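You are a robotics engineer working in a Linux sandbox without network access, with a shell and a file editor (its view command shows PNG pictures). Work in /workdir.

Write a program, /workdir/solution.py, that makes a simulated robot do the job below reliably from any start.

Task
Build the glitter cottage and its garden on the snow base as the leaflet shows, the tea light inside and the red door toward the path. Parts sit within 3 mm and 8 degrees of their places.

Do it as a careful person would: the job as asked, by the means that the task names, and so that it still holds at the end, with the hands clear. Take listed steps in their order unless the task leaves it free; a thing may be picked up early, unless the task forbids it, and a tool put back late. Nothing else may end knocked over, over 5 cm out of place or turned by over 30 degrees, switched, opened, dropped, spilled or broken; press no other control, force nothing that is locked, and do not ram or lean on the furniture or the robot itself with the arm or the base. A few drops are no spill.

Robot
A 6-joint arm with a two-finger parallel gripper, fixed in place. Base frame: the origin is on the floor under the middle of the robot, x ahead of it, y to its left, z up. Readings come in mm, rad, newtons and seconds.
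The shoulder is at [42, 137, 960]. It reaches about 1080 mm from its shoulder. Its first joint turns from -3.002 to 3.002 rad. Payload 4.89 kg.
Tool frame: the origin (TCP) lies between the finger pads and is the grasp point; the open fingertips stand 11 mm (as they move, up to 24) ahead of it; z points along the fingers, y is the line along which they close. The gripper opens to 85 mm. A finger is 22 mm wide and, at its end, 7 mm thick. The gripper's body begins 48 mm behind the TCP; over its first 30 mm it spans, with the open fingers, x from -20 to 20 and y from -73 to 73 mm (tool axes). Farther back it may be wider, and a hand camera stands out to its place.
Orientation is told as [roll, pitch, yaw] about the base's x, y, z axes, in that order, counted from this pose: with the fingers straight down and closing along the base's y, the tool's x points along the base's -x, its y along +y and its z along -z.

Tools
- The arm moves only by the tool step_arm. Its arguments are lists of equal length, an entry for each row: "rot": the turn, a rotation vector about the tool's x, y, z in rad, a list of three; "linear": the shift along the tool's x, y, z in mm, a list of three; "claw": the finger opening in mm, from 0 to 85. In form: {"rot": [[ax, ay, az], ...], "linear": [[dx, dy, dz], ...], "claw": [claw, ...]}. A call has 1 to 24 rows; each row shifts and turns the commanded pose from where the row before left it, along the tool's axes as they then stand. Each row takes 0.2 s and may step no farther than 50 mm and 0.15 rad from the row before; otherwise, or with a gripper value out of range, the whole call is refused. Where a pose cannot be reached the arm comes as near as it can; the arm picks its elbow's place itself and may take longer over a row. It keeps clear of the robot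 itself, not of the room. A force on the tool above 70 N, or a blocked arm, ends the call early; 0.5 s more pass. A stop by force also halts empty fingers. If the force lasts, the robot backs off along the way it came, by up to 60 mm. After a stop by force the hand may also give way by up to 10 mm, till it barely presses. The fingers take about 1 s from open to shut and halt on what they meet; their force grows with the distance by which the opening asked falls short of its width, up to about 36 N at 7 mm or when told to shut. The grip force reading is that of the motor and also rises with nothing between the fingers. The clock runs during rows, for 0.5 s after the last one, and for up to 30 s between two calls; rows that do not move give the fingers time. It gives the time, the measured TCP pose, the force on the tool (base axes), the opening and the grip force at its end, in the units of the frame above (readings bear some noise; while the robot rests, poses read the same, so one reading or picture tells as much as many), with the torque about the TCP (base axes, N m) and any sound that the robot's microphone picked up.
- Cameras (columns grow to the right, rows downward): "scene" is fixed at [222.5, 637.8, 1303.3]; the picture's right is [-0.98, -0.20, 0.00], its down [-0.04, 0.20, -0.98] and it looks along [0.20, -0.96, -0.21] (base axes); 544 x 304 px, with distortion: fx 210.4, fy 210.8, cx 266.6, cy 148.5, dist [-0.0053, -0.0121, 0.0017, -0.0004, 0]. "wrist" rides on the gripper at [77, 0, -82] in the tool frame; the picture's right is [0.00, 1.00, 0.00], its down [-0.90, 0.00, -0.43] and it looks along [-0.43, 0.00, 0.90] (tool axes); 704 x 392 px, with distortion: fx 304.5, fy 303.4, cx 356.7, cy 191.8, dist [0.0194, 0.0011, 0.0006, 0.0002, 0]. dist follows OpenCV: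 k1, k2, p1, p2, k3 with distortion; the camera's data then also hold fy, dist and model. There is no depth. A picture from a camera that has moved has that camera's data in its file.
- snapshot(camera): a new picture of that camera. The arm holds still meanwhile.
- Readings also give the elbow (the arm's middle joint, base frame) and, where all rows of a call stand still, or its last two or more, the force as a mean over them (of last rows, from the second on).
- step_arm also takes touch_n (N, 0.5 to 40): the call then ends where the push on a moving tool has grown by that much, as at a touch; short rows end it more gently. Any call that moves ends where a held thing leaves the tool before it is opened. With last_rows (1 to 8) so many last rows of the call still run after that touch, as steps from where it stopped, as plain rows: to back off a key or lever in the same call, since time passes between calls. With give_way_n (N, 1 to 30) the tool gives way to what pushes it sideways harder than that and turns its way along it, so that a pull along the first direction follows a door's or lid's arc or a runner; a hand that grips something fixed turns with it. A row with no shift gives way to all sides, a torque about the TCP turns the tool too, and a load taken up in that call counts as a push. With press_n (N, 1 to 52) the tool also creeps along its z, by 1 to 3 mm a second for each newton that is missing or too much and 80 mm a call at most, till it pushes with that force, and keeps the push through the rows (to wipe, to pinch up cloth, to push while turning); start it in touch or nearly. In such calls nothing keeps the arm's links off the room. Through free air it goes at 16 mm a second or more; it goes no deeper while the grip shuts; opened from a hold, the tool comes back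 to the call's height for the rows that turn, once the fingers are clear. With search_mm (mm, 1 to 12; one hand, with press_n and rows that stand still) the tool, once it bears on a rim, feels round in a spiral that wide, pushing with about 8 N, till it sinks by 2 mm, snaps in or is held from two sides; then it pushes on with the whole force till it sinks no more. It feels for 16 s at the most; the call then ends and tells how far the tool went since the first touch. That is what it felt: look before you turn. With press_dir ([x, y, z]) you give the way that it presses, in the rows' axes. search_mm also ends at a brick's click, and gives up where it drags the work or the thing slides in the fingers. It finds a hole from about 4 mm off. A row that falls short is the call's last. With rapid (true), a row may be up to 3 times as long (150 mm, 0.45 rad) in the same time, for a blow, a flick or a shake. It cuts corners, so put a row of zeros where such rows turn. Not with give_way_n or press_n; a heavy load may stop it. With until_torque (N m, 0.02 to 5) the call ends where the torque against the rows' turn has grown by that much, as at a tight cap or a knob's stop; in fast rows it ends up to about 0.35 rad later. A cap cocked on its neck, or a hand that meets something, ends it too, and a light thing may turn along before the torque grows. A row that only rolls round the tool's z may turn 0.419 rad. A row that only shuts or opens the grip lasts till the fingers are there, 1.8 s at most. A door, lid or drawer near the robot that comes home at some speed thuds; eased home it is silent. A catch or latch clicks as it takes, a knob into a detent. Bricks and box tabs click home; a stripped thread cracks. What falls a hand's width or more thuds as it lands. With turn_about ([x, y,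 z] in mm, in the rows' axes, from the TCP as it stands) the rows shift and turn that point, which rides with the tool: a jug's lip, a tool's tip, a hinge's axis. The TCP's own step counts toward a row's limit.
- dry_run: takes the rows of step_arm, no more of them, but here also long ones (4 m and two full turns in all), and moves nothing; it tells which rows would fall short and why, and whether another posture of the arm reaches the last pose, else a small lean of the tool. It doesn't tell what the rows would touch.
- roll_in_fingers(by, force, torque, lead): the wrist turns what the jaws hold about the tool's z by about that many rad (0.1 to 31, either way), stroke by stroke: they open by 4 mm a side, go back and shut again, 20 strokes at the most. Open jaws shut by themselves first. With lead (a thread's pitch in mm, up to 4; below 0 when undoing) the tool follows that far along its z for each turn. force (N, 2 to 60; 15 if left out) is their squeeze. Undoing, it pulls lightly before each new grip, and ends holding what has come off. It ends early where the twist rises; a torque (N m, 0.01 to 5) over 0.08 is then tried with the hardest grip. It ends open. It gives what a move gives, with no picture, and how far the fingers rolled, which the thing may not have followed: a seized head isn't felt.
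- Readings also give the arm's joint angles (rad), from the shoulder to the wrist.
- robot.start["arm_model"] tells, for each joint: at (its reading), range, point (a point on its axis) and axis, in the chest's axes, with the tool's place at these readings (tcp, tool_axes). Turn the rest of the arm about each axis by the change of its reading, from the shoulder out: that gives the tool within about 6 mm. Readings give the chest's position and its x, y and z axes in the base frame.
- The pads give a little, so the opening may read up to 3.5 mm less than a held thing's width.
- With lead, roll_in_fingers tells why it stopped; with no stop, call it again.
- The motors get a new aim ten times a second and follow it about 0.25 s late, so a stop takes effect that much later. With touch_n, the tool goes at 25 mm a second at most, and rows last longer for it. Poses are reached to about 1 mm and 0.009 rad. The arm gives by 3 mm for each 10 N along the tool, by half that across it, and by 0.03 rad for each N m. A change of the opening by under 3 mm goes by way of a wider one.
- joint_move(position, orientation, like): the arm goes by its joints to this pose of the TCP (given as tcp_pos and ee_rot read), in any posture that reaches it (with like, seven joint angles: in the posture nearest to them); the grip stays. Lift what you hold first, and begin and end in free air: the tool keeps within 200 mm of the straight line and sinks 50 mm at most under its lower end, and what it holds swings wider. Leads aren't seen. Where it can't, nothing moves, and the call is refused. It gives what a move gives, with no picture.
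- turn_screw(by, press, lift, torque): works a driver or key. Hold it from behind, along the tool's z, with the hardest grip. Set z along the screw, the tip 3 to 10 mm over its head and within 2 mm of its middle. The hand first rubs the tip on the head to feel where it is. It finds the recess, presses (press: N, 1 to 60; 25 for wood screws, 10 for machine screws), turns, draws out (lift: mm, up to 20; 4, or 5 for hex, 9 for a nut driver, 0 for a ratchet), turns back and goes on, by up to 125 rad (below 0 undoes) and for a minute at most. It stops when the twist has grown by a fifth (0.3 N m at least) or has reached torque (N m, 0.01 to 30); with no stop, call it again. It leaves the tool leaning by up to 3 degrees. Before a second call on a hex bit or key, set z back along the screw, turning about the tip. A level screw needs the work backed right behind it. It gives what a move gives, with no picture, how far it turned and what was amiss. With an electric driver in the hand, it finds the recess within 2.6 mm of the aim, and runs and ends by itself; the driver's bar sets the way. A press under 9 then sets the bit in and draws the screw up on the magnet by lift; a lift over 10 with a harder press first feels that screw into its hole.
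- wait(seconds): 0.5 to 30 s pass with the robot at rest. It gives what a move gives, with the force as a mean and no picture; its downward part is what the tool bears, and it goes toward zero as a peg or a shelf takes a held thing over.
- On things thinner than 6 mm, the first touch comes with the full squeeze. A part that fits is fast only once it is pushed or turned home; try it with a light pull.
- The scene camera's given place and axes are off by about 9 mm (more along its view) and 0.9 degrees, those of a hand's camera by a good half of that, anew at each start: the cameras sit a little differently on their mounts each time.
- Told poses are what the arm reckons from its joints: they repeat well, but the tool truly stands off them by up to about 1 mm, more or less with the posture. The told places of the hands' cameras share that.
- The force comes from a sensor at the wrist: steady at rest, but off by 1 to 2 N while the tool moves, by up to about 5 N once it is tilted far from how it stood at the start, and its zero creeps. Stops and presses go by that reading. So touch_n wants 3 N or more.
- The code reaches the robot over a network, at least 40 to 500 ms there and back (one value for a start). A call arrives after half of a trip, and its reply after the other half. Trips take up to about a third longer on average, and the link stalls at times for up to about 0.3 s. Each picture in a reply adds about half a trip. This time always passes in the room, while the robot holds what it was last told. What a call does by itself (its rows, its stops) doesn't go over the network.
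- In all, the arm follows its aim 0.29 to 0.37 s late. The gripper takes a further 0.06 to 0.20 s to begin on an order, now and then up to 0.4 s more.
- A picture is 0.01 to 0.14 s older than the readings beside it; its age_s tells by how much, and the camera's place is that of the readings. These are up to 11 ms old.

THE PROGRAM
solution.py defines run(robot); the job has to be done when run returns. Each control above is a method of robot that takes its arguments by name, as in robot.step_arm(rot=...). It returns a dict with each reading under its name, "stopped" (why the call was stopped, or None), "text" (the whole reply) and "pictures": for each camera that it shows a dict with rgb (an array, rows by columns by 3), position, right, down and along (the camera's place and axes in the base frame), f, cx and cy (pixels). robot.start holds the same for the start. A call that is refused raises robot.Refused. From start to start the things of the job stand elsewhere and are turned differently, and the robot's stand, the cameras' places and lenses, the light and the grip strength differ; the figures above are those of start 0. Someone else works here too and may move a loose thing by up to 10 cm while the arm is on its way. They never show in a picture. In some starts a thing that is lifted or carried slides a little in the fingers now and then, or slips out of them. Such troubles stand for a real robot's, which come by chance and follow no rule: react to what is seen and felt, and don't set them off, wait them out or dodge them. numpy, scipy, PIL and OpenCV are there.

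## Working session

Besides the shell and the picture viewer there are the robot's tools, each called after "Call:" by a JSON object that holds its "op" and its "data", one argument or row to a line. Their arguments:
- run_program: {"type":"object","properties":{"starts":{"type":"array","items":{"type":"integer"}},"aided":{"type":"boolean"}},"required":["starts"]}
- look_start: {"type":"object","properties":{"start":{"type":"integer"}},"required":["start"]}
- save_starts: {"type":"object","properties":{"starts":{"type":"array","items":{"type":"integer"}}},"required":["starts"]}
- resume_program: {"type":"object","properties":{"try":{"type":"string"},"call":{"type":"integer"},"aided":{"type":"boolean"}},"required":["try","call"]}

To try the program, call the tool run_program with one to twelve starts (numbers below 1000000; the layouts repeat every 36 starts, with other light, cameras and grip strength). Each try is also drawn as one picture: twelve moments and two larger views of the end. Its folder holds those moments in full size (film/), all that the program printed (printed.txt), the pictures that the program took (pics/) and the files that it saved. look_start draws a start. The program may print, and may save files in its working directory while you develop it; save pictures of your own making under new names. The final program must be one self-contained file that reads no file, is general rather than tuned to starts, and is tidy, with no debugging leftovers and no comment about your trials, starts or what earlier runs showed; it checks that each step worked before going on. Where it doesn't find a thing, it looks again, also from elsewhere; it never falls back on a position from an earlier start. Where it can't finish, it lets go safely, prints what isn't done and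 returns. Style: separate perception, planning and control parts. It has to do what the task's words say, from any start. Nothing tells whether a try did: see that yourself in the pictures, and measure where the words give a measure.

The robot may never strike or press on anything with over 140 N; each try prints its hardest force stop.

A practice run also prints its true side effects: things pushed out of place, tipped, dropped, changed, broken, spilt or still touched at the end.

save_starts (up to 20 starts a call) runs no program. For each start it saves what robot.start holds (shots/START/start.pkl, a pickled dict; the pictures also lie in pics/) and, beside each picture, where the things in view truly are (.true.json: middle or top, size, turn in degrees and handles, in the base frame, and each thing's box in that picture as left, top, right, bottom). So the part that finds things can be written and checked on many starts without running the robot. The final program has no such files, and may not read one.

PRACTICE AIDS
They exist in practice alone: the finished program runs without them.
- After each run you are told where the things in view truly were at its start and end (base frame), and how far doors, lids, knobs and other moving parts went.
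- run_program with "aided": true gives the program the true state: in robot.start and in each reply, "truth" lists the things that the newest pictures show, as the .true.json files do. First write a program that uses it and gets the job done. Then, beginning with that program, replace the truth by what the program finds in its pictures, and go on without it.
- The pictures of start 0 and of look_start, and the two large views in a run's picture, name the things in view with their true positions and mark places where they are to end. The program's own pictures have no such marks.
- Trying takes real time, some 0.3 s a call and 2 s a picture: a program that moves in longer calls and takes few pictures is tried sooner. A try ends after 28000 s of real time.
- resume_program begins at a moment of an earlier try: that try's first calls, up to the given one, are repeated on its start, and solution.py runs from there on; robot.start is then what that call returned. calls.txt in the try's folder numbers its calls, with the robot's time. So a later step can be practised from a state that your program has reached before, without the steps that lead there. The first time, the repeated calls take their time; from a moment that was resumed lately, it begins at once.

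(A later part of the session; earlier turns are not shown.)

```bash
cd /workdir; cat src/35_search.py src/40_scene.py
```

```text
# =============================================================================
# Perception: finding things
# =============================================================================

def evidence(tones, colour):
    """Above zero for tones of this colour, near zero for other things, below for the bare table."""
    if colour == "table":
        return likeness(tones, "table") - 0.5
    return likeness(tones, colour) - 0.6 * likeness(tones, "table") - 0.25


def agreement(thing, views, others, colours=None):
    """Mean evidence over the visible skin of a thing (or its parts of these colours), and that area in pixels."""
    points, normals, names = thing.solid.skin
    chosen = np.isin(names, colours) if colours else names != "shade"
    if not chosen.any():
        return 0.0, 0.0
    points, normals, names = apply(thing.pose, points[chosen]), normals[chosen] @ thing.pose[:3, :3].T, names[chosen]
    others = [other for other in others if other is not thing]
    total = area = 0.0
    for view in views:
        pixels, clear = in_sight(view, points)
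        rays, distance = unit(points - view.eye), norm(points - view.eye)
        clear &= (normals * rays).sum(1) < -0.1
        clear[clear] = cast([thing] + others, view.eye, rays[clear])[0] > distance[clear] - 0.5
        weights = -(normals * rays).sum(1) * (view.focal[0] / distance) ** 2 * thing.solid.skin_area
        tones = view.read(view.tones, pixels[None])[0]
        for name in set(names[clear]):
            pick = clear & (names == name)
            total += weights[pick] @ evidence(tones[pick], name)
        area += weights[clear].sum()
    return total / max(area, 1.0), area


def silhouette(view, things):
    """Mask of what these things cover."""
    mask = np.zeros(view.light.shape[:2], np.uint8)
    for thing in things:
        for piece in thing.solid.pieces:
            local = apply(inverse(view.pose) @ thing.pose, piece.corners)
            if local[:, 2].min() > 5:
                cv2.fillConvexPoly(mask, cv2.convexHull(view.lens(local).round().astype(np.int32)), 1)
    return mask > 0


class Search:
    """Finds things on the table by laying their coloured skin over maps of it made from several views."""

    STEP = 2.5

    def __init__(self, views, table):
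        self.views, self.table = views, table
        self.axes = [np.arange(-half - 30, half + 30, self.STEP) for half in table.half]
        self.grid = np.stack(np.meshgrid(*self.axes, [0.0], indexing="ij"), -1)[:, :, 0]
        self.pixels = {}
        self.open = [self.table_mask(view) & ~view.fingers(5) for view in views]
        self.spots = apply(table.pose, self.grid)
        self.free = table.margin(self.spots) > 0

    def table_mask(self, view):
        rows, columns = np.indices(view.light.shape[:2])[:, ::4, ::4]
        rays = view.rays(np.c_[columns.ravel(), rows.ravel()] + 1.5)
        ground = view.eye + rays * ((self.table.height - view.eye[2]) / np.minimum(rays[:, 2:], -1e-3))
        mask = (self.table.margin(ground) > 8).reshape(rows.shape)
        return cv2.resize(mask.astype(np.uint8), view.size, interpolation=cv2.INTER_NEAREST) > 0

    def explain(self, things):
        """What these things cover no longer speaks for or against any other."""
        for view, mask in zip(self.views, self.open):
            mask &= ~ndimage.binary_dilation(silhouette(view, things), iterations=2)
        for thing in things:
            local = apply(inverse(thing.pose), self.spots)[..., :2]
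            if lean_of(thing.pose) < 0.2:
                self.free &= ((local < thing.solid.low[:2]) | (local > thing.solid.high[:2])).any(-1)

    def layer(self, maps, height):
        """The views' evidence, summed, for each spot of the table at this height above it."""
        if height not in self.pixels:
            points = apply(self.table.pose, self.grid + UP * height)
            self.pixels[height] = [view.project(points).astype(np.float32) for view in self.views]
        return sum(cv2.remap(image, pixels, None, cv2.INTER_LINEAR) for image, pixels in zip(maps, self.pixels[height]))

    def template(self, things, count):
        """Skin points of things that are posed about the origin, with weights, and a rim of bare table."""
        points, weights, colours = [], [], []
        for thing in things:
            skin, normals, names = thing.solid.skin
            upward = normals @ thing.pose[2, :3]
            keep = (upward > -0.3) & (names != "shade")
            points.append(apply(thing.pose, skin[keep]))
            weights.append((0.4 + upward[keep]) * thing.solid.skin_area)
            colours.append(names[keep])
        points, weights, colours = map(np.concatenate, (points, weights, colours))
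        for name in set(colours):
            weights[colours == name] /= weights[colours == name].sum() ** 0.4
        pick = np.searchsorted(np.cumsum(weights), (np.arange(count) + 0.5) / count * weights.sum())
        around = np.array([heading(angle)[:2] for angle in np.linspace(0, 2 * np.pi, 16, endpoint=False)])
        hull = ConvexHull((points[:, None, :2] + 9 * around).reshape(-1, 2))
        outline = hull.points[np.r_[hull.vertices, hull.vertices[0]]]
        along = np.r_[0, np.cumsum(norm(np.diff(outline, axis=0)))]
        stations = np.linspace(0, along[-1], count // 3, endpoint=False)
        rim = np.c_[np.interp(stations, along, outline[:, 0]), np.interp(stations, along, outline[:, 1]), 0 * stations]
        return np.vstack([points[pick], rim]), np.r_[colours[pick], ["table"] * len(rim)]

    def candidates(self, things, yaws=(0.0,), count=150):
        """Yields poses on the table for things that are posed about the origin, the likeliest first."""
        points, colours = self.template(things, count)
        maps = {name: [np.float32(evidence(view.tones, name) * mask) for view, mask in zip(self.views, self.open)]
                for name in set(colours)}
        border = int(norm(points[:, :2]).max() / self.STEP) + 2
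        keys = [(name, 4 * round(height / 4)) for name, height in zip(colours, points[:, 2])]
        layers = {key: np.pad(self.layer(maps[key[0]], key[1]), border) for key in set(keys)}
        rows, columns = self.free.shape
        scores = np.zeros((len(yaws), rows, columns), np.float32)
        for score, yaw in zip(scores, yaws):
            offsets = border + np.round(points @ turn(UP * (yaw - self.table.yaw)).T / self.STEP).astype(int)
            for key, (row, column, _) in zip(keys, offsets):
                score += layers[key][row:row + rows, column:column + columns]
        best = np.where(self.free, scores.max(0), -np.inf)
        while best.max() > 0:
            spot = np.unravel_index(best.argmax(), best.shape)
            yield upright(*self.spots[spot], yaws[scores[:, spot[0], spot[1]].argmax()])
            best[norm(self.spots - self.spots[spot]) < 14] = -np.inf


# =============================================================================
# Perception: what is where
# =============================================================================

# How far a thing may be off its known pose: along and around the axes of a pivot.
ROUND_ON_TABLE = (4, 4, 0.4, 0.002, 0.002, 0.001)
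FLAT_ON_TABLE = (4, 4, 0.4, 0.002, 0.002, 0.05)
IN_GROOVE = (4, 1.2, 0.4, 0.03, 0.003, 0.015)
IN_SEAT = (0.5, 0.5, 3, 0.03, 0.03, 0.01)
FALLEN = (4, 4, 0.8, 0.01, 0.01, 0.05)


@dataclass(eq=False)
class Part(Thing):
    """A part of the kit. It is loose, stands in the rack or the base (its holder), or is held."""
    kind: Kind = None
    holder: Thing = None
    seat: Seat = None
    nose_seen: bool = False
    failed_grips: list = field(default_factory=list)

    @property
    def standing(self):
        """Whether it is the right way up, and in a groove or slot if it needs one."""
        return lean_of(self.pose) < 0.2 and (self.holder is not None or not self.kind.flat)

    @property
    def faceless(self):
        """Whether it has a front that has not been seen yet."""
        return self.kind is SNOWMAN and not self.nose_seen

    @property
    def groove(self):
        """The frame of the floor of the rack's groove under it; None if it is not in the rack."""
        if self.holder is None or self.seat:
            return None
        x, y, _ = apply(inverse(self.holder.pose), self.centre)
        return self.holder.pose @ frame((x, min(GROOVES, key=lambda groove: abs(groove - y)), RACK_FLOOR))

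    @property
    def rest(self):
        """The pose at which it is gripped: a plate that leans in a groove comes square between the pads."""
        groove = self.groove
        if groove is None:
            return self.pose
        local = inverse(groove) @ self.pose
        local = frame(rotation=swing(local[:3, 1], [0, np.sign(local[1, 1]), 0])) @ local
        return groove @ shifted(local, [0, -local[1, 3], 0])

    @property
    def play(self):
        """How far it may be off its pose, and the pivot for that."""
        if self.seat:
            return IN_SEAT, self.pose
        if self.holder is not None:
            return IN_GROOVE, self.groove
        if self.standing:
            return ROUND_ON_TABLE if self.kind.round else FLAT_ON_TABLE, self.pose
        return FALLEN, frame(self.centre)


class Grasp:
    """A part in the hand, and how it sits there by the pictures taken since it last slid."""

    SLIDING = (4, 0.6, 4, 0.01, 0.15, 0.01)

    def __init__(self, part, grip, hand):
        self.part, self.grip = part, grip
        self.pivot = frame(apply(inverse(grip.pose), grip.middle))
        offset = as_six(inverse(hand @ self.pivot) @ part.rest @ grip.pose @ self.pivot)
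        self.anchor = offset * [1, 0, 1, 0, 1, 0]
        self.readings = []

    def pose_at(self, offset):
        return self.pivot @ nudge(offset) @ inverse(self.grip.pose @ self.pivot)

    @property
    def offset(self):
        return np.median(self.readings, axis=0) if self.readings else self.anchor

    @property
    def pose(self):
        """The part's pose in the tool frame."""
        return self.pose_at(self.offset)

    @property
    def actual(self):
        """The grip as it is, rather than as it was meant."""
        return replace(self.grip, pose=inverse(self.pose), middle=apply(inverse(self.pose), self.pivot[:3, 3]))

    def measure(self, view, others, clean):
        """Takes in a view, which counts for the pose only if it is clean or shows a slide. Gives the support."""
        def fitted(offset, spread, reach):
            result = fit(self.part.at(view.hand @ self.pose_at(offset)), [view], others, spread, reach, view.hand @ self.pivot)
            return result.support, as_six(inverse(view.hand @ self.pivot) @ result.pose @ self.grip.pose @ self.pivot)

        support, offset = fitted(self.anchor, self.grip.play, 2)
        kept = fitted(self.offset, np.array(self.grip.play) / 50, 1)[0]
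        sliding = np.maximum(self.SLIDING, self.grip.play)
        starts = [self.offset] + [self.offset + nudge_y for nudge_y in np.outer((0.15, -0.15, 0.35, -0.35), np.eye(6)[4])
                                  if support < 0.5]
        slid_support, slid = max((fitted(start, sliding, 7) for start in starts), key=lambda result: result[0])
        moved = norm(apply(self.pose_at(slid), self.part.solid.corners) - apply(self.pose, self.part.solid.corners)).max()
        note("  held", offset * [1, 1, 1, 1e3, 1e3, 1e3], support, kept, "slid", slid_support, moved)  #DBG
        if moved > 1.5 and slid_support > max(kept + 0.15, support + 0.05, 0.5):
            note("  SLID", slid * [1, 1, 1, 1e3, 1e3, 1e3])  #DBG
            self.anchor, self.readings = slid, []
            return slid_support
        if clean or not self.readings:
            self.readings.append(offset)
        return support


class Scene:
    """The table and all that is on it, as last seen."""

    def __init__(self):
        self.table = None
        self.base = Thing("snow base", base_shape())
        self.rack = Thing("rack", rack_shape())
        self.leaflet = Thing("leaflet", leaflet_shape())
        self.parts = [Part(seat.kind.name, seat.kind.solid, kind=seat.kind) for seat in LEAFLET_ORDER]

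    def things(self, *but):
        return [thing for thing in [self.base, self.rack, self.leaflet] + self.parts
                if thing.pose is not None and thing not in but]

    def riders(self, holder):
        return [part for part in self.parts if part.holder is holder]

    def move(self, thing, pose):
        """Notes a thing's new pose; what stands on it goes along."""
        for part in self.riders(thing):
            part.pose = pose @ inverse(thing.pose) @ part.pose
        thing.pose = pose

    def assembly(self, thing, lift=0.0):
        """A thing and its riders, posed about the origin."""
        origin = frame(UP * lift)
        return [thing.at(origin)] + [part.at(origin @ inverse(thing.pose) @ part.pose) for part in self.riders(thing)]

    def fit_at(self, thing, pose, views, spread, reach, pivot=None):
        """Fits a thing from a guessed pose, with its riders along."""
        riders = self.riders(thing)
        others = self.things(thing, *riders) + [part.at(pose @ inverse(thing.pose) @ part.pose) for part in riders]
        return fit(thing.at(pose), views, others, spread, reach, pivot)

    def refit(self, thing, views, reach=6.0):
        """Brings a thing's pose up to date if the views show it near there, and tells whether they do."""
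        if isinstance(thing, Part):
            (spread, pivot), least = thing.play, 0.3 if thing.seat else 0.45
        else:
            spread, pivot, least = (2, 2, 0.5, 0.002, 0.002, 0.02), None, 0.6 if thing is self.base else 0.45
        result = self.fit_at(thing, thing.pose, views, spread, reach, pivot)
        note("  refit", thing.name, off(thing.pose, result.pose), result.support, result.amount)  #DBG
        if result.support > least:
            self.move(thing, result.pose)
        return result.support > least

    def find_base(self, search, rise=0.5):
        guesses = search.candidates(self.assembly(self.base, BASE_HEIGHT), turns(72), 300)
        for guess in itertools.islice(guesses, 2):
            fits = [self.fit_at(self.base, guess @ upright(0, 0, BASE_HEIGHT, yaw), search.views,
                                (10, 10, rise, 0.002, 0.002, 0.1), 10) for yaw in turns(2)]
            best = max(fits, key=lambda result: result.support)
            note("base", [round(f.support, 2) for f in fits], best.pose[:3, 3])  #DBG
            if best.support > 0.65:
                self.move(self.base, best.pose)
                return True
        return False

    def base_in(self, view):
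        """Where one view shows the bare base, even if the camera's told place is well off."""
        guesses = Search([view], self.table).candidates(self.assembly(self.base, BASE_HEIGHT), [yaw_of(self.base.pose)], 300)
        poses = [self.base.pose] + [raised(guess, BASE_HEIGHT) for guess in itertools.islice(guesses, 1)]
        fits = [fit(self.base.at(pose), [view], [], (10, 10, 10, 0.02, 0.02, 0.05), 14) for pose in poses]
        return max(fits, key=lambda result: result.support).pose

    def find_leaflet(self, search):
        yaws = self.table.yaw + np.linspace(-0.6, 0.6, 25)
        for guess in itertools.islice(search.candidates([self.leaflet.at(np.eye(4))], yaws), 1):
            self.leaflet.pose = self.fit_at(self.leaflet, guess, search.views, (8, 8, 1, 0.002, 0.004, 0.05), 12).pose
            note("leaflet", self.leaflet.pose[:3, 3], agreement(self.leaflet, search.views, self.things()))  #DBG
            return agreement(self.leaflet, search.views, self.things())[0] > 0.2
        return False

    def find_rack(self, search):
        """The rack's rails look alike, so of its likely places the one counts that also explains its plates."""
        rack, views = self.rack, search.views
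        yaws = turns(36, np.pi) + self.table.yaw - np.pi
        guess = next(search.candidates([rack.at(np.eye(4))], yaws), None)
        if guess is None:
            return False
        plates = [part for part in self.parts if part.kind.flat and part.pose is None]
        fits = [fit(rack.at(guess @ frame((0, slip, 0))), views[:3], self.things(rack), FLAT_ON_TABLE, 6)
                for slip in range(-24, 25, 8)]
        tried, best = [], (0.5, None, None)
        for result in sorted(fits, key=lambda result: -result.support):
            if len(tried) < 3 and all(gap_between(result.pose, pose)[0] > 3 for pose in tried):
                tried.append(result.pose)
                rack.pose = result.pose
                merit = self.find_plates(views)
                result = fit(rack, views[:3], self.things(), FLAT_ON_TABLE, 2)
                note("rack", result.pose[:2, 3], result.support, merit)  #DBG
                if result.support + merit > best[0]:
                    best = result.support + merit, result.pose, [part.pose for part in plates]
                for part in plates:
                    part.pose = part.holder = None
        rack.pose = best[1]
        for part, pose in zip(plates, best[2] or ()):
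            part.pose, part.holder = pose, None if pose is None else rack
        return rack.pose is not None

    def find_plates(self, views):
        """Tells which plate stands in which groove of the rack; gives the sum of their supports."""
        total = 0.0
        for groove in GROOVES:
            place = self.rack.pose @ frame((0, groove, RACK_FLOOR))
            missing = {part.kind: part for part in self.parts if part.kind.flat and part.pose is None}
            guesses = [(part, place @ upright(0, 0, 0, yaw))
                       for part in missing.values() for yaw in turns(2 // part.kind.alike)]
            merits = [np.prod(agreement(part.at(pose), views, self.things()))
                      + 4 * np.prod(agreement(part.at(pose), views, self.things(), ["red", "pane"]))
                      for part, pose in guesses]
            if guesses and max(merits) > 0:
                part, pose = guesses[np.argmax(merits)]
                result = self.fit_at(part, pose, views, IN_GROOVE, 5)
                if result.support > 0.45:
                    part.pose, part.holder = result.pose, self.rack
                    total += result.support
        return total

    def find_loose(self, part, search):
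        best, floor = None, 0.75
        for guess in itertools.islice(search.candidates([part.at(np.eye(4))], [0] if part.kind.round else turns(24, np.pi)), 4):
            result = self.fit_at(part, guess, search.views, ROUND_ON_TABLE if part.kind.round else FLAT_ON_TABLE, 5)
            match, area = agreement(part.at(result.pose), search.views, self.things())
            merit = result.support + min(match, 0.3)
            note("  loose", part.name, result.pose[:2, 3], result.support, match, area)  #DBG
            if merit > floor and match > 0.05 and area > 100:
                best, floor = result.pose, merit
            if floor > 1.05:
                break
        part.pose = best

    def find_all(self, views, held=None):
        """Finds everything afresh, but for what is held. Tells whether the large things were all there."""
        for part in self.parts:
            if not part.seat and part is not held:
                part.pose, part.holder, part.nose_seen = None, None, False
        search = Search(views, self.table)
        whole = True
        for thing, find in ((self.base, self.find_base), (self.leaflet, self.find_leaflet), (self.rack, self.find_rack)):
            whole &= find(search)
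            if thing.pose is not None:
                search.explain([thing] + self.riders(thing))
        for kind in (ROOF, TEA_LIGHT, SNOWMAN, CREAM_TREE, GREEN_TREE, LANTERN):
            for part in self.parts:
                if part.kind is kind and part.pose is None:
                    self.find_loose(part, search)
                    search.explain([part] if part.pose is not None else [])
        if self.rack.pose is not None:
            self.table.learn_walls(self.rack, self.things(self.leaflet, held))
        return whole

    def changed(self, view):
        """Whether the view shows something where the table should be bare, or bare table where a thing should be."""
        rows, columns = np.indices(view.light.shape[:2])[:, ::2, ::2]
        rays = view.rays(np.c_[columns.ravel(), rows.ravel()].astype(float))
        depth = (self.table.height - view.eye[2]) / np.minimum(rays[:, 2], -1e-3)
        on_table = ((self.table.margin(view.eye + rays * depth[:, None]) > 20) & (depth < 450)).reshape(rows.shape)
        pixel = 2 * depth.reshape(rows.shape) / view.focal[0]
        covered = silhouette(view, self.things())[::2, ::2]
        bare = likeness(cv2.blur(view.tones, (3, 3))[::2, ::2], "table")
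        odd = np.where(covered, (ndimage.distance_transform_edt(covered) * pixel > 5) & (bare > 0.6),
                       (ndimage.distance_transform_edt(~covered) * pixel > 10) & (bare < 0.1))
        odd = ndimage.binary_opening(odd & on_table & ~view.fingers(10)[::2, ::2], np.ones((3, 3)))
        note("  odd", (pixel[odd] ** 2).sum())  #DBG
        return (pixel[odd] ** 2).sum() > 150

    def find_nose(self, snowman, views):
        """Turns the snowman's pose to where the pictures show its nose; tells how sure that is."""
        yaws = turns(120)
        nose = np.array([(0, -reach, 37) for reach in (11.5, 12.5, 13.5, 14.5)])
        points = np.vstack([apply(snowman.pose @ upright(0, 0, 0, yaw), nose) for yaw in yaws])
        score = np.zeros(len(points))
        for view in views:
            pixels, clear = in_sight(view, points)
            distance = norm(points - view.eye)
            depth, _, colour = cast(self.things(), view.eye, unit(points - view.eye))
            clear &= (depth > distance) | (colour == "carrot")
            tones = view.read(view.tones, pixels[None])[0]
            score += clear * (likeness(tones, "carrot") - 0.1) * (view.focal[0] / distance) ** 2
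        score = ndimage.gaussian_filter1d(score.reshape(len(yaws), -1).mean(1), 1.5, mode="wrap")
        snowman.pose = snowman.pose @ upright(0, 0, 0, yaws[score.argmax()])
        note("nose", np.degrees(yaw_of(snowman.pose)), score.max())  #DBG
        return score.max()
```

```bash
cd /workdir; cat src/50_kin.py src/55_plan.py src/60_task.py
```

```text
# =============================================================================
# Planning
# =============================================================================

class Kinematics:
    """Closed-form kinematics of the six-joint arm, elbow up, from the robot's own model."""

    def __init__(self, start):
        model = start["arm_model"]
        points = np.array(model["point"]) + start["chest position"]
        lateral = heading(model["at"][0] + np.pi / 2)
        flat = points - np.outer((points - points[0]) @ lateral, lateral)
        self.origin = points[0]
        self.upper_arm = norm(flat[3] - flat[1])
        self.forearm = norm(flat[4] - flat[3])
        self.wrist_link = norm(flat[6] - flat[5] - np.array(model["axis"][6]) * (
            (flat[6] - flat[5]) @ model["axis"][6]))
        self.tool_length = (np.array(model["tcp"]) - model["point"][5]) @ model["axis"][6]
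        self.side_offset = (points[5] - points[0]) @ lateral
        self.limits = np.array(model["range"])[[0, 1, 3, 4, 5, 6]]

    def solve(self, poses):
        """For a stack of tool poses: joint angles, spare reach, and points along the arm."""
        poses = np.asarray(poses).reshape(-1, 4, 4)
        tool_x, tool_z = poses[:, :3, 0], poses[:, :3, 2]
        centre = poses[:, :3, 3] - self.tool_length * tool_z - self.origin
        radius = np.maximum(norm(centre[:, :2]), self.side_offset + 1)
        pan = np.arctan2(centre[:, 1], centre[:, 0]) - np.arcsin(self.side_offset / radius)
        radial = np.stack([np.cos(pan), np.sin(pan), 0 * pan], 1)
        lateral = np.cross(UP, radial)
        link = unit(np.cross(tool_z, lateral))
        wrist = centre - self.wrist_link * link - self.side_offset * lateral
        out, up = (wrist * radial).sum(1), wrist[:, 2]
        span = np.hypot(out, up)
        a, b = self.upper_arm, self.forearm
        bend = np.arccos(np.clip((span ** 2 - a * a - b * b) / (2 * a * b), -1, 1))
        lift = np.arctan2(out, up) - np.arctan2(b * np.sin(bend), a + b * np.cos(bend))
        pitch = lift + bend + np.arctan2(link[:, 2], (link * radial).sum(1))
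        swing = np.arccos(np.clip((tool_z * lateral).sum(1), -1, 1))
        roll = np.arctan2((tool_x * np.cross(link, tool_z)).sum(1), -(tool_x * link).sum(1))
        joints = np.stack([pan, lift, bend, pitch, swing, roll], 1)
        elbow = a * (np.sin(lift)[:, None] * radial + np.cos(lift)[:, None] * UP)
        links = dict(elbow=elbow + self.origin, wrist=wrist + self.origin, centre=centre + self.origin,
                     lateral=lateral, link=link)
        return joints, a + b - span, links

    def rotation(self, joints):
        pan, lift, bend, pitch, swing, roll = joints
        return (turn(UP * pan) @ turn([0, lift + bend - pitch, 0]) @ turn([np.pi / 2 - swing, 0, 0])
                @ FINGERS_DOWN @ turn(UP * roll))

    def reachable(self, poses, spare=6.0):
        joints, reach, _ = self.solve(poses)
        inside = (joints > self.limits[:, 0] + 0.06) & (joints < self.limits[:, 1] - 0.06)
        return inside.all(1) & (reach > spare)

    def sweep(self, a, b, step=40.0):
        """Poses from just after a up to b that turn the wrist the way its joints allow."""
        (first, last), _, links = self.solve([a, b])
        count = max(norm(b[:3, 3] - a[:3, 3]) / step, norm(np.diff(links["centre"], axis=0))[0] / step,
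                    abs(last - first)[3:].sum() / 0.12, gap_between(a, b)[1] / 0.12, 1)
        poses = []
        for share in np.linspace(0, 1, int(np.ceil(count)) + 1)[1:-1]:
            rotation = self.rotation(first + share * (last - first))
            position = links["centre"].T @ [1 - share, share] + self.tool_length * rotation[:, 2]
            position[2] = a[2, 3] + share * (b[2, 3] - a[2, 3])
            poses.append(frame(position, rotation))
        return poses + [b]



class Motion:
    """Chooses viewpoints and ways that the arm can reach and that keep clear of everything."""

    AMPLE = 25.0
    FLAT_GAIN = 4.0     # the heights of the table, the base and the rack are so much surer than other places

    def __init__(self, kinematics, scene):
        self.kinematics, self.scene = kinematics, scene

    def arm_spheres(self, poses):
        """Centres of spheres of 50 mm radius that cover the wrist and the forearm."""
        links = self.kinematics.solve(poses)[2]
        centre, wrist, elbow, tool = links["centre"], links["wrist"], links["elbow"], poses[:, :3, 2]
        corner = centre - self.kinematics.wrist_link * links["link"]
        return np.stack([centre + 60 * tool, centre, centre - 25 * tool, (centre + corner) / 2, corner,
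                         corner - 25 * links["link"], (corner + wrist) / 2, wrist, wrist - 8 * links["lateral"]]
                        + [wrist + share * (elbow - wrist) for share in (0.15, 0.3, 0.5, 0.75, 1)], 1)

    def wall_room(self, points):
        return self.scene.table.wall_room(points)

    def room(self, poses, bodies, obstacles):
        """For each pose of the hand, how near the arm and the bodies on it (solid, pose in hand) come to anything."""
        poses = np.asarray(poses).reshape(-1, 4, 4)
        spheres = self.arm_spheres(poses)
        room = np.minimum(self.AMPLE, self.wall_room(spheres).min(1) - 50)
        for thing in obstacles:
            near = norm(spheres - thing.centre) < thing.solid.radius + 50 + self.AMPLE
            if near.any():
                np.minimum.at(room, near.nonzero()[0], thing.solid.distance(apply(inverse(thing.pose), spheres[near])) - 50)
        for solid, place in bodies:
            placed = poses @ place
            corners = solid.corners @ placed[:, :3, :3].transpose(0, 2, 1) + placed[:, None, :3, 3]
            room = np.minimum(room, self.wall_room(corners).min(1))
            room = np.minimum(room, self.FLAT_GAIN * (corners[..., 2].min(1) - self.scene.table.height))
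            low, high = corners.min(1) - self.AMPLE, corners.max(1) + self.AMPLE
            for thing in obstacles:
                probes, back = apply(thing.pose, thing.solid.probes), inverse(thing.pose)
                gain = self.FLAT_GAIN if thing.solid in (self.scene.base.solid, self.scene.rack.solid) else 1
                near = (low < probes.max(0)).all(1) & (high > probes.min(0)).all(1) & (room > 0)
                for index in near.nonzero()[0]:
                    inside = probes[((probes > low[index]) & (probes < high[index])).all(1)]
                    gap = min(solid.distance(apply(inverse(placed[index]), inside)).min(initial=self.AMPLE),
                              thing.solid.distance(apply(back, corners[index])).min())
                    room[index] = min(room[index], gain * gap)
        return room

    def bodies(self, opening, held=None):
        """The hand, and the held part as (part, its pose in the hand)."""
        return [(hand_shape(round(opening)), np.eye(4))] + ([(held[0].solid, held[1])] if held else [])

    def passable(self, poses, bodies, obstacles, margin):
        if not self.kinematics.reachable(poses, 3).all():
            return False
        turning = abs(np.diff(self.kinematics.solve(poses)[0], axis=0))
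        return turning.max(initial=0) < 1 and self.room(poses, bodies, obstacles).min() > margin

    def exits(self, pose, bodies, obstacles):
        """Yields ways from a pose up to where the hand passes over all the parts."""
        lowest = min(apply(pose @ place, solid.corners)[:, 2].min() for solid, place in bodies)
        tops = [apply(part.pose, part.solid.corners)[:, 2].max() for part in obstacles if isinstance(part, Part)]
        needed = max(0.0, max(tops, default=self.scene.table.height + 105) + 22 - lowest)
        margin = np.clip(self.room(pose, bodies, obstacles)[0] - 2, 0.5, 8)
        inward = unit((self.kinematics.origin - pose[:3, 3]) * [1, 1, 0])
        middle = unit((self.scene.table.point(-1.3, 0) - pose[:3, 3]) * [1, 1, 0])
        pulls = [0 * UP] + [way * length for length in (30, 70, 130, 220) for way in (inward, middle)]
        for extra, pull in itertools.product((0, 70), pulls):
            for share in (0.7, 0.35, 0.0) if pull.any() and needed else (0.0,):
                bend, end = raised(pose, share * needed), shifted(pose, UP * (needed + extra) + pull)
                way = [pose] + (line_of_poses(pose, bend, 20) if share else []) + line_of_poses(bend, end, 20)
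                if self.passable(way[1:], bodies, obstacles, margin):
                    yield way
                    break

    def route(self, start, goal, opening, held=None):
        """Poses that lead from start to goal over the top of everything."""
        bodies, obstacles = self.bodies(opening, held), self.scene.things(*([held[0]] if held else []))
        outs, ins = (self.exits(pose, bodies, obstacles) for pose in (start, goal))
        ways_out, ways_in = [], []
        for _ in range(14):
            ways_out += itertools.islice(outs, 1)
            ways_in += itertools.islice(ins, 1)
            pairs = [(out, back) for out in ways_out[-1:] for back in ways_in] + [
                (out, back) for out in ways_out[:-1] for back in ways_in[-1:]]
            for out, back in pairs:
                crossing = self.kinematics.sweep(out[-1], back[-1])
                margin = min(15, self.room([out[-1], back[-1]], bodies, obstacles).min() - 1)
                if self.passable(crossing, bodies, obstacles, margin):
                    return out[1:] + out[-1:] + crossing + back[::-1]
        raise Trouble("no clear way for the arm")

    def viewpoints(self, target, distances, tilts, mount, opening=WIDE_OPEN, held=None, headroom=0.0):
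        """Reachable, clear poses of the hand from which the camera looks at a target."""
        poses = []
        for distance, tilt, azimuth, roll in itertools.product(distances, tilts, turns(12), turns(8)):
            sight = heading(azimuth + self.scene.table.yaw) * np.sin(tilt) - UP * np.cos(tilt)
            rotation = turn(sight * roll) @ hand_rotation(azimuth + self.scene.table.yaw, tilt - CAMERA_SLANT)
            if rotation[2, 2] < -0.62:
                poses.append(frame(target - sight * distance - rotation @ mount[:3, 3], rotation))
        poses = np.array(poses)
        poses = poses[self.comfortable(poses, 15)]
        bodies = self.bodies(opening, held)
        lowest = np.min([(poses @ place)[:, 2, :3] @ solid.corners.T + (poses @ place)[:, 2, 3:]
                         for solid, place in bodies[:1]], axis=(0, 2))
        poses = poses[lowest > self.scene.table.height + headroom]
        return poses[self.room(poses, bodies, self.scene.things(*([held[0]] if held else []))) >= self.AMPLE]

    def overlook(self, eye, target, mount):
        """The hand's pose with the camera at eye, or as near to it as the arm gets, looking at the target."""
        for _ in range(30):
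            sight = target - eye
            yaw = self.scene.table.yaw + np.clip(wrap(np.arctan2(sight[1], sight[0]) - self.scene.table.yaw), -0.6, 0.6)
            rotation = hand_rotation(yaw, np.arctan2(sight @ heading(yaw), -sight[2]) - CAMERA_SLANT)
            pose = frame(eye - rotation @ mount[:3, 3], rotation)
            if self.comfortable(pose, 15)[0]:
                break
            eye = eye + 15 * unit((self.kinematics.origin - eye) * [1, 1, 0.3])
        return pose

    def comfortable(self, poses, spare=5.0):
        """Whether poses are reached with something to spare in every joint."""
        joints = self.kinematics.solve(poses)[0]
        return self.kinematics.reachable(poses, spare) & (abs(joints[:, 5]) < 2.85) & (abs(joints[:, 4] - np.pi / 2) < 1.1)

    def strain(self, hands, shape, rises, obstacles, spare=5.0):
        """For poses of the hand, and the ways up from them: a cost for tight reach and room; inf where it fails."""
        hands = np.asarray(hands)
        lifted = [hands.copy() for _ in rises]
        cost = np.zeros(len(hands))
        for poses, rise in zip(lifted, rises):
            poses[:, :3, 3] += rise * way_up(hands)
            cost[~self.comfortable(poses, spare)] = np.inf
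        for poses in lifted:
            live = np.isfinite(cost)
            if live.any():
                room = self.room(poses[live], [(shape, np.eye(4))], obstacles)
                reach = self.kinematics.solve(poses[live])[1]
                cost[live] = np.maximum(cost[live], np.where(room > 2, 8 / np.maximum(room, 1) + 3 / reach, np.inf))
        return cost


@dataclass(eq=False)
class Place:
    """A pose at which a part can be taken or let go."""
    pose: np.ndarray
    alike: int = 1          # in how many turns about its own z the part may be put here
    depth: float = 0.0      # how far it goes down in guides
    holder: Thing = None
    seat: Seat = None
    after: "Place" = None   # where it tips to when let go
    cost: float = 0.0
    strains: dict = field(default_factory=dict)


@dataclass
class Transfer:
    """A part, how it is gripped, and the place and the pose that it is taken to."""
    part: Part
    grip: Grip
    place: Place
    goal: np.ndarray
    cost: float


def overhead(solid, pose, grip):
    """How far above a grip the fingertips are clear of the thing."""
    return max(45.0, apply(pose, solid.corners)[:, 2].max() - apply(pose, grip.middle)[2] + 17)


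def resting(solid, rotation, spot):
    """The pose with this rotation in which a solid's middle is over a spot and its lowest corner as high."""
    corners = solid.corners @ rotation.T
    return frame(spot - np.r_[(rotation @ solid.centre)[:2], corners[:, 2].min()], rotation)


class Errand:
    """Plans the transfers of one part among given obstacles."""

    def __init__(self, motion, part, obstacles, spare=5.0):
        self.motion, self.scene, self.spare = motion, motion.scene, spare
        self.part, self.kind, self.obstacles = part, part.kind, obstacles

    def strain(self, place, row):
        """What each grip of a row costs at a place."""
        grip = row[0]
        if grip not in place.strains:
            top = max(overhead(self.kind.solid, place.pose, grip), place.depth + 30)
            place.strains[grip] = self.motion.strain([place.pose @ turn.pose for turn in row], hand_shape(
                grip.ajar, round(grip.width)), (0, 20, top), self.obstacles, self.spare)
        return place.strains[grip]

    def along(self, row, taking, place):
        """The cheapest transfer to a place by a grip of this row, each of which costs so much to take."""
        steps = np.arange(0, len(row), len(row) // place.alike)
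        costs = taking[:, None] + self.strain(place, row)[(np.arange(len(row))[:, None] + steps) % len(row)]
        index, step = np.unravel_index(costs.argmin(), costs.shape)
        goal = spun(place.pose, turns(len(row))[steps[step]])
        return Transfer(self.part, row[index], place, goal, costs.min() + place.cost)

    def between(self, source, place):
        """The cheapest transfer from one place to another, or None."""
        best, ceiling = None, np.inf
        for row in self.kind.rows:
            costs = np.array([grip.cost + 2 * self.part.failed_grips.count(grip) for grip in row])
            if costs.min() + place.cost + 0.7 < ceiling and (row[0].precise or not place.seat):
                costs += self.strain(source, row)
                if np.isfinite(costs).any():
                    transfer = self.along(row, costs, place)
                    if transfer.cost < ceiling:
                        best, ceiling = transfer, transfer.cost
        return best

    def seat_place(self, seat):
        base = self.scene.base
        return Place(base.pose @ seat.pose, self.kind.alike, seat.depth, base, seat)

    def spots(self, avoid=(), count=8):
        """Roomy spots on the table that the arm reaches with ease, the best first, each with a cost."""
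        table = self.scene.table
        spots = np.array([table.point(*shares) for shares in itertools.product(np.linspace(-1, 1, 27), np.linspace(-1, 1, 37))])
        room = np.min([thing.solid.distance(apply(inverse(thing.pose), spots + UP * rise)) - 50 * (thing in avoid)
                       for thing in self.obstacles + list(avoid) for rise in (6, 22)], axis=0)
        room = np.minimum(room - norm((self.kind.solid.high - self.kind.solid.low)[:2]) / 2, 1.5 * (table.margin(spots) - 50))
        far = norm((spots - self.motion.kinematics.origin)[:, :2])
        costs = np.where(room > 8, 25 / np.clip(room, 8, 80), np.inf) + (
            np.maximum(far - 820, 0) + np.maximum(520 - far, 0) + np.maximum(170 - self.motion.wall_room(spots), 0)) / 100
        costs += norm(spots - self.part.centre) / 1500
        for _ in range(count):
            best = costs.argmin()
            if np.isfinite(costs[best]):
                yield spots[best], costs[best]
                costs[norm(spots - spots[best]) < 55] = np.inf

    def stops(self, avoid=()):
        """Places on the way to a seat, in three tiers: upright, half way up, and lying as the part lies now."""
        kind, solid, rack = self.kind, self.kind.solid, self.scene.rack
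        spots, tiers = list(self.spots(avoid)), ([], [], [])
        if kind.flat:
            for groove, tier in itertools.product(GROOVES if rack.pose is not None else (), (0, 1)):
                pose = rack.pose @ resting(solid, turn([0, tier * np.pi / 2, 0]), np.array([0, groove, RACK_FLOOR + 3]))
                if self.part.at(raised(pose, 10)).gap([thing for thing in self.obstacles if thing is not rack], 10) > 6:
                    tiers[tier].append(Place(pose, 2, RACK_GROOVE_DEPTH - 3, rack))
        else:
            for spot, cost in spots:
                standing = Place(upright(*spot, yaw_of(self.scene.base.pose)), kind.sides, cost=cost)
                tiers[0].append(standing)
                tiers[1].extend(Place(resting(solid, turn(UP * yaw) @ turn([0, 0.5, 0]), spot), kind.sides,
                                      after=standing, cost=cost) for yaw in turns(8) if kind in (TEA_LIGHT, ROOF))
        rotation = self.part.pose[:3, :3]
        axis = 1 if kind.flat else np.argmax(abs(rotation[2]))
        level = swing(rotation[:, axis] * np.sign(rotation[2, axis]), UP) @ rotation
        if not self.part.standing:
            tiers[2].extend(Place(resting(solid, turn(UP * yaw) @ level, spot), cost=cost)
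                            for spot, cost in spots[:3] for yaw in turns(8))
        return tiers

    def direct(self, seat):
        """The transfer straight to the seat, or None."""
        ready = self.part.standing and not self.part.faceless
        return self.between(Place(self.part.rest), self.seat_place(seat)) if ready else None

    def staged(self, seat):
        """The first of several transfers that end at the seat, or None."""
        here, goal, tiers = Place(self.part.rest), self.seat_place(seat), self.stops()

        @lru_cache(maxsize=None)
        def leads_on(place, tier):
            return bool(self.between(place.after or place, goal)) or any(
                self.between(place.after or place, stop) and leads_on(stop, lower)
                for lower in range(tier) for stop in tiers[lower])

        for tier, stops in enumerate(tiers):
            for transfer in sorted(filter(None, (self.between(here, stop) for stop in stops)), key=lambda t: t.cost):
                if leads_on(transfer.place, tier):
                    return transfer
        return None

    def aside(self, avoid):
        """A transfer to anywhere away from these things, or None."""
        here = Place(self.part.rest)
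        for stops in self.stops(avoid):
            transfers = list(filter(None, (self.between(here, stop) for stop in stops)))
            if transfers:
                return min(transfers, key=lambda transfer: transfer.cost)
        return None

    def held(self, grip, seat=None):
        """A transfer of the part as it is held: to the seat if one is given, else to any stop; or None."""
        row = [grip.spun(yaw) for yaw in turns(self.kind.sides)]
        taking = np.where(np.arange(len(row)) == 0, 0, np.inf)
        places = [self.seat_place(seat)] if seat else itertools.chain(*self.stops())
        return next((transfer for transfer in (self.along(row, taking, place) for place in places)
                     if np.isfinite(transfer.cost)), None)


@dataclass
class Slide:
    """The base or the rack, how it is gripped, and the pose that it is slid to."""
    thing: Thing
    grip: Grip
    goal: np.ndarray
    blockers: list


class Planner:
    """Chooses what to move next, and where to."""

    def __init__(self, motion):
        self.motion, self.scene = motion, motion.scene

    def errand(self, part, *ignored, spare=5.0):
        return Errand(self.motion, part, self.scene.things(part, *ignored), spare)

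    def direct(self, parts, seat):
        return min(filter(None, (self.errand(part).direct(seat) for part in parts)), key=lambda t: t.cost, default=None)

    def staged(self, parts, seat):
        return next(filter(None, (self.errand(part).staged(seat) for part in parts)), None)

    def unblocking(self, parts, seat):
        """A transfer that takes a loose neighbour out of the way of a part or its seat, or None."""
        for part in parts:
            ends = [part, part.at(self.scene.base.pose @ seat.pose)]
            loose = [other for other in self.scene.parts if other.pose is not None and not other.seat and other is not part]
            near = sorted(loose, key=lambda other: other.gap(ends))[:4]
            for count in range(1, len(near) + 1):
                errand = self.errand(part, *near[:count])
                if errand.direct(seat) or errand.staged(seat):
                    return next(filter(None, (self.errand(other).aside(ends) for other in near[:count][::-1])), None)
        return None

    def slide_to(self, thing, goal):
        """How the base or the rack is slid to a goal, once the loose parts in its way are gone; or None."""
        scene, riders = self.scene, self.scene.riders(thing)
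        way = [thing.at(pose) for pose in line_of_poses(thing.pose, goal, 12, 0.08)]
        others = scene.things(thing, *riders)
        blockers = [other for other in others if other.gap(way, 10) < min(6.0, other.gap([thing], 10) - 1)]
        if scene.table.margin(goal[:3, 3]) < 65 or any(not isinstance(part, Part) or part.holder for part in blockers):
            return None
        grips = BASE_GRIPS if thing is scene.base else RACK_GRIPS
        costs = np.array([grip.cost for grip in grips])
        for pose in (thing.pose, goal):
            carried = [part.at(pose @ inverse(thing.pose) @ part.pose) for part in riders]
            costs += self.motion.strain([pose @ grip.pose for grip in grips], hand_shape(grips[0].ajar), (0, 25, 50),
                                        carried + [other for other in others if other not in blockers])
        return Slide(thing, grips[costs.argmin()], goal, blockers) if np.isfinite(costs.min()) else None

    def slide_till(self, thing, wanted, distances, yaws, modest):
        """The least slide of the base or the rack after which wanted(its pose) holds, or None."""
        moves = [(distance + 150 * abs(yaw) + 200 * (distance > modest), distance, angle, yaw) for distance in distances
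                 for angle in np.linspace(np.pi / 2, 3 * np.pi / 2, 9)[:9 if distance else 1] for yaw in yaws]
        best, ceiling = None, np.inf
        for cost, distance, angle, yaw in sorted(moves):
            goal = spun(shifted(thing.pose, distance * heading(self.scene.table.yaw + angle)), yaw)
            slide = cost < ceiling and wanted(goal) and self.slide_to(thing, goal)
            if slide and cost + 50 * len(slide.blockers) < ceiling:
                best, ceiling = slide, cost + 50 * len(slide.blockers)
        return best

    def seats_in_reach(self, base_pose, spare):
        """Whether, with the base there, the hand gets to each seat once the seats before it are taken."""
        scene = self.scene
        seated = [Part(seat.kind.name, seat.kind.solid, base_pose @ seat.pose, seat.kind) for seat in LEAFLET_ORDER]
        for crowded, (index, seat) in itertools.product((False, True), enumerate(LEAFLET_ORDER)):
            obstacles = [scene.base.at(base_pose), scene.leaflet] + seated[:index] if crowded else []
            errand, place = Errand(self.motion, seated[index], obstacles, spare), Place(seated[index].pose, depth=seat.depth)
            if not any(np.isfinite(errand.strain(place, row)).any() for row in seat.kind.rows if row[0].precise):
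                return False
        return True

    def plates_in_reach(self, rack_pose, spare):
        """Whether, with the rack there, the plates that stand in it can go straight to their seats."""
        scene, rack = self.scene, self.scene.rack
        for part in filter(lambda part: part.standing, scene.riders(rack)):
            errand = Errand(self.motion, part, [scene.leaflet], spare)
            source = Place(rack_pose @ inverse(rack.pose) @ part.rest)
            if not any(errand.between(source, errand.seat_place(seat)) for seat in LEAFLET_ORDER if seat.kind is part.kind):
                return False
        return True

    def base_slide(self):
        """A slide that brings all seats within reach; None if they are, or if there is none."""
        base = self.scene.base
        if self.seats_in_reach(base.pose, 10):
            return None
        return self.slide_till(base, lambda pose: self.seats_in_reach(pose, 13), (0, 15, 25, 35, 44, 60, 80),
                               np.radians((0, 7, -7, 14, -14, 21, -21)), modest=45)

    def rack_slide(self):
        """A slide that brings all plates within reach; None if they are, or if there is none."""
        rack = self.scene.rack
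        if self.plates_in_reach(rack.pose, 5):
            return None
        return self.slide_till(rack, lambda pose: self.plates_in_reach(pose, 9), range(0, 150, 15),
                               np.radians((0, 8, -8, 16, -16, 25, -25)), modest=100)
```

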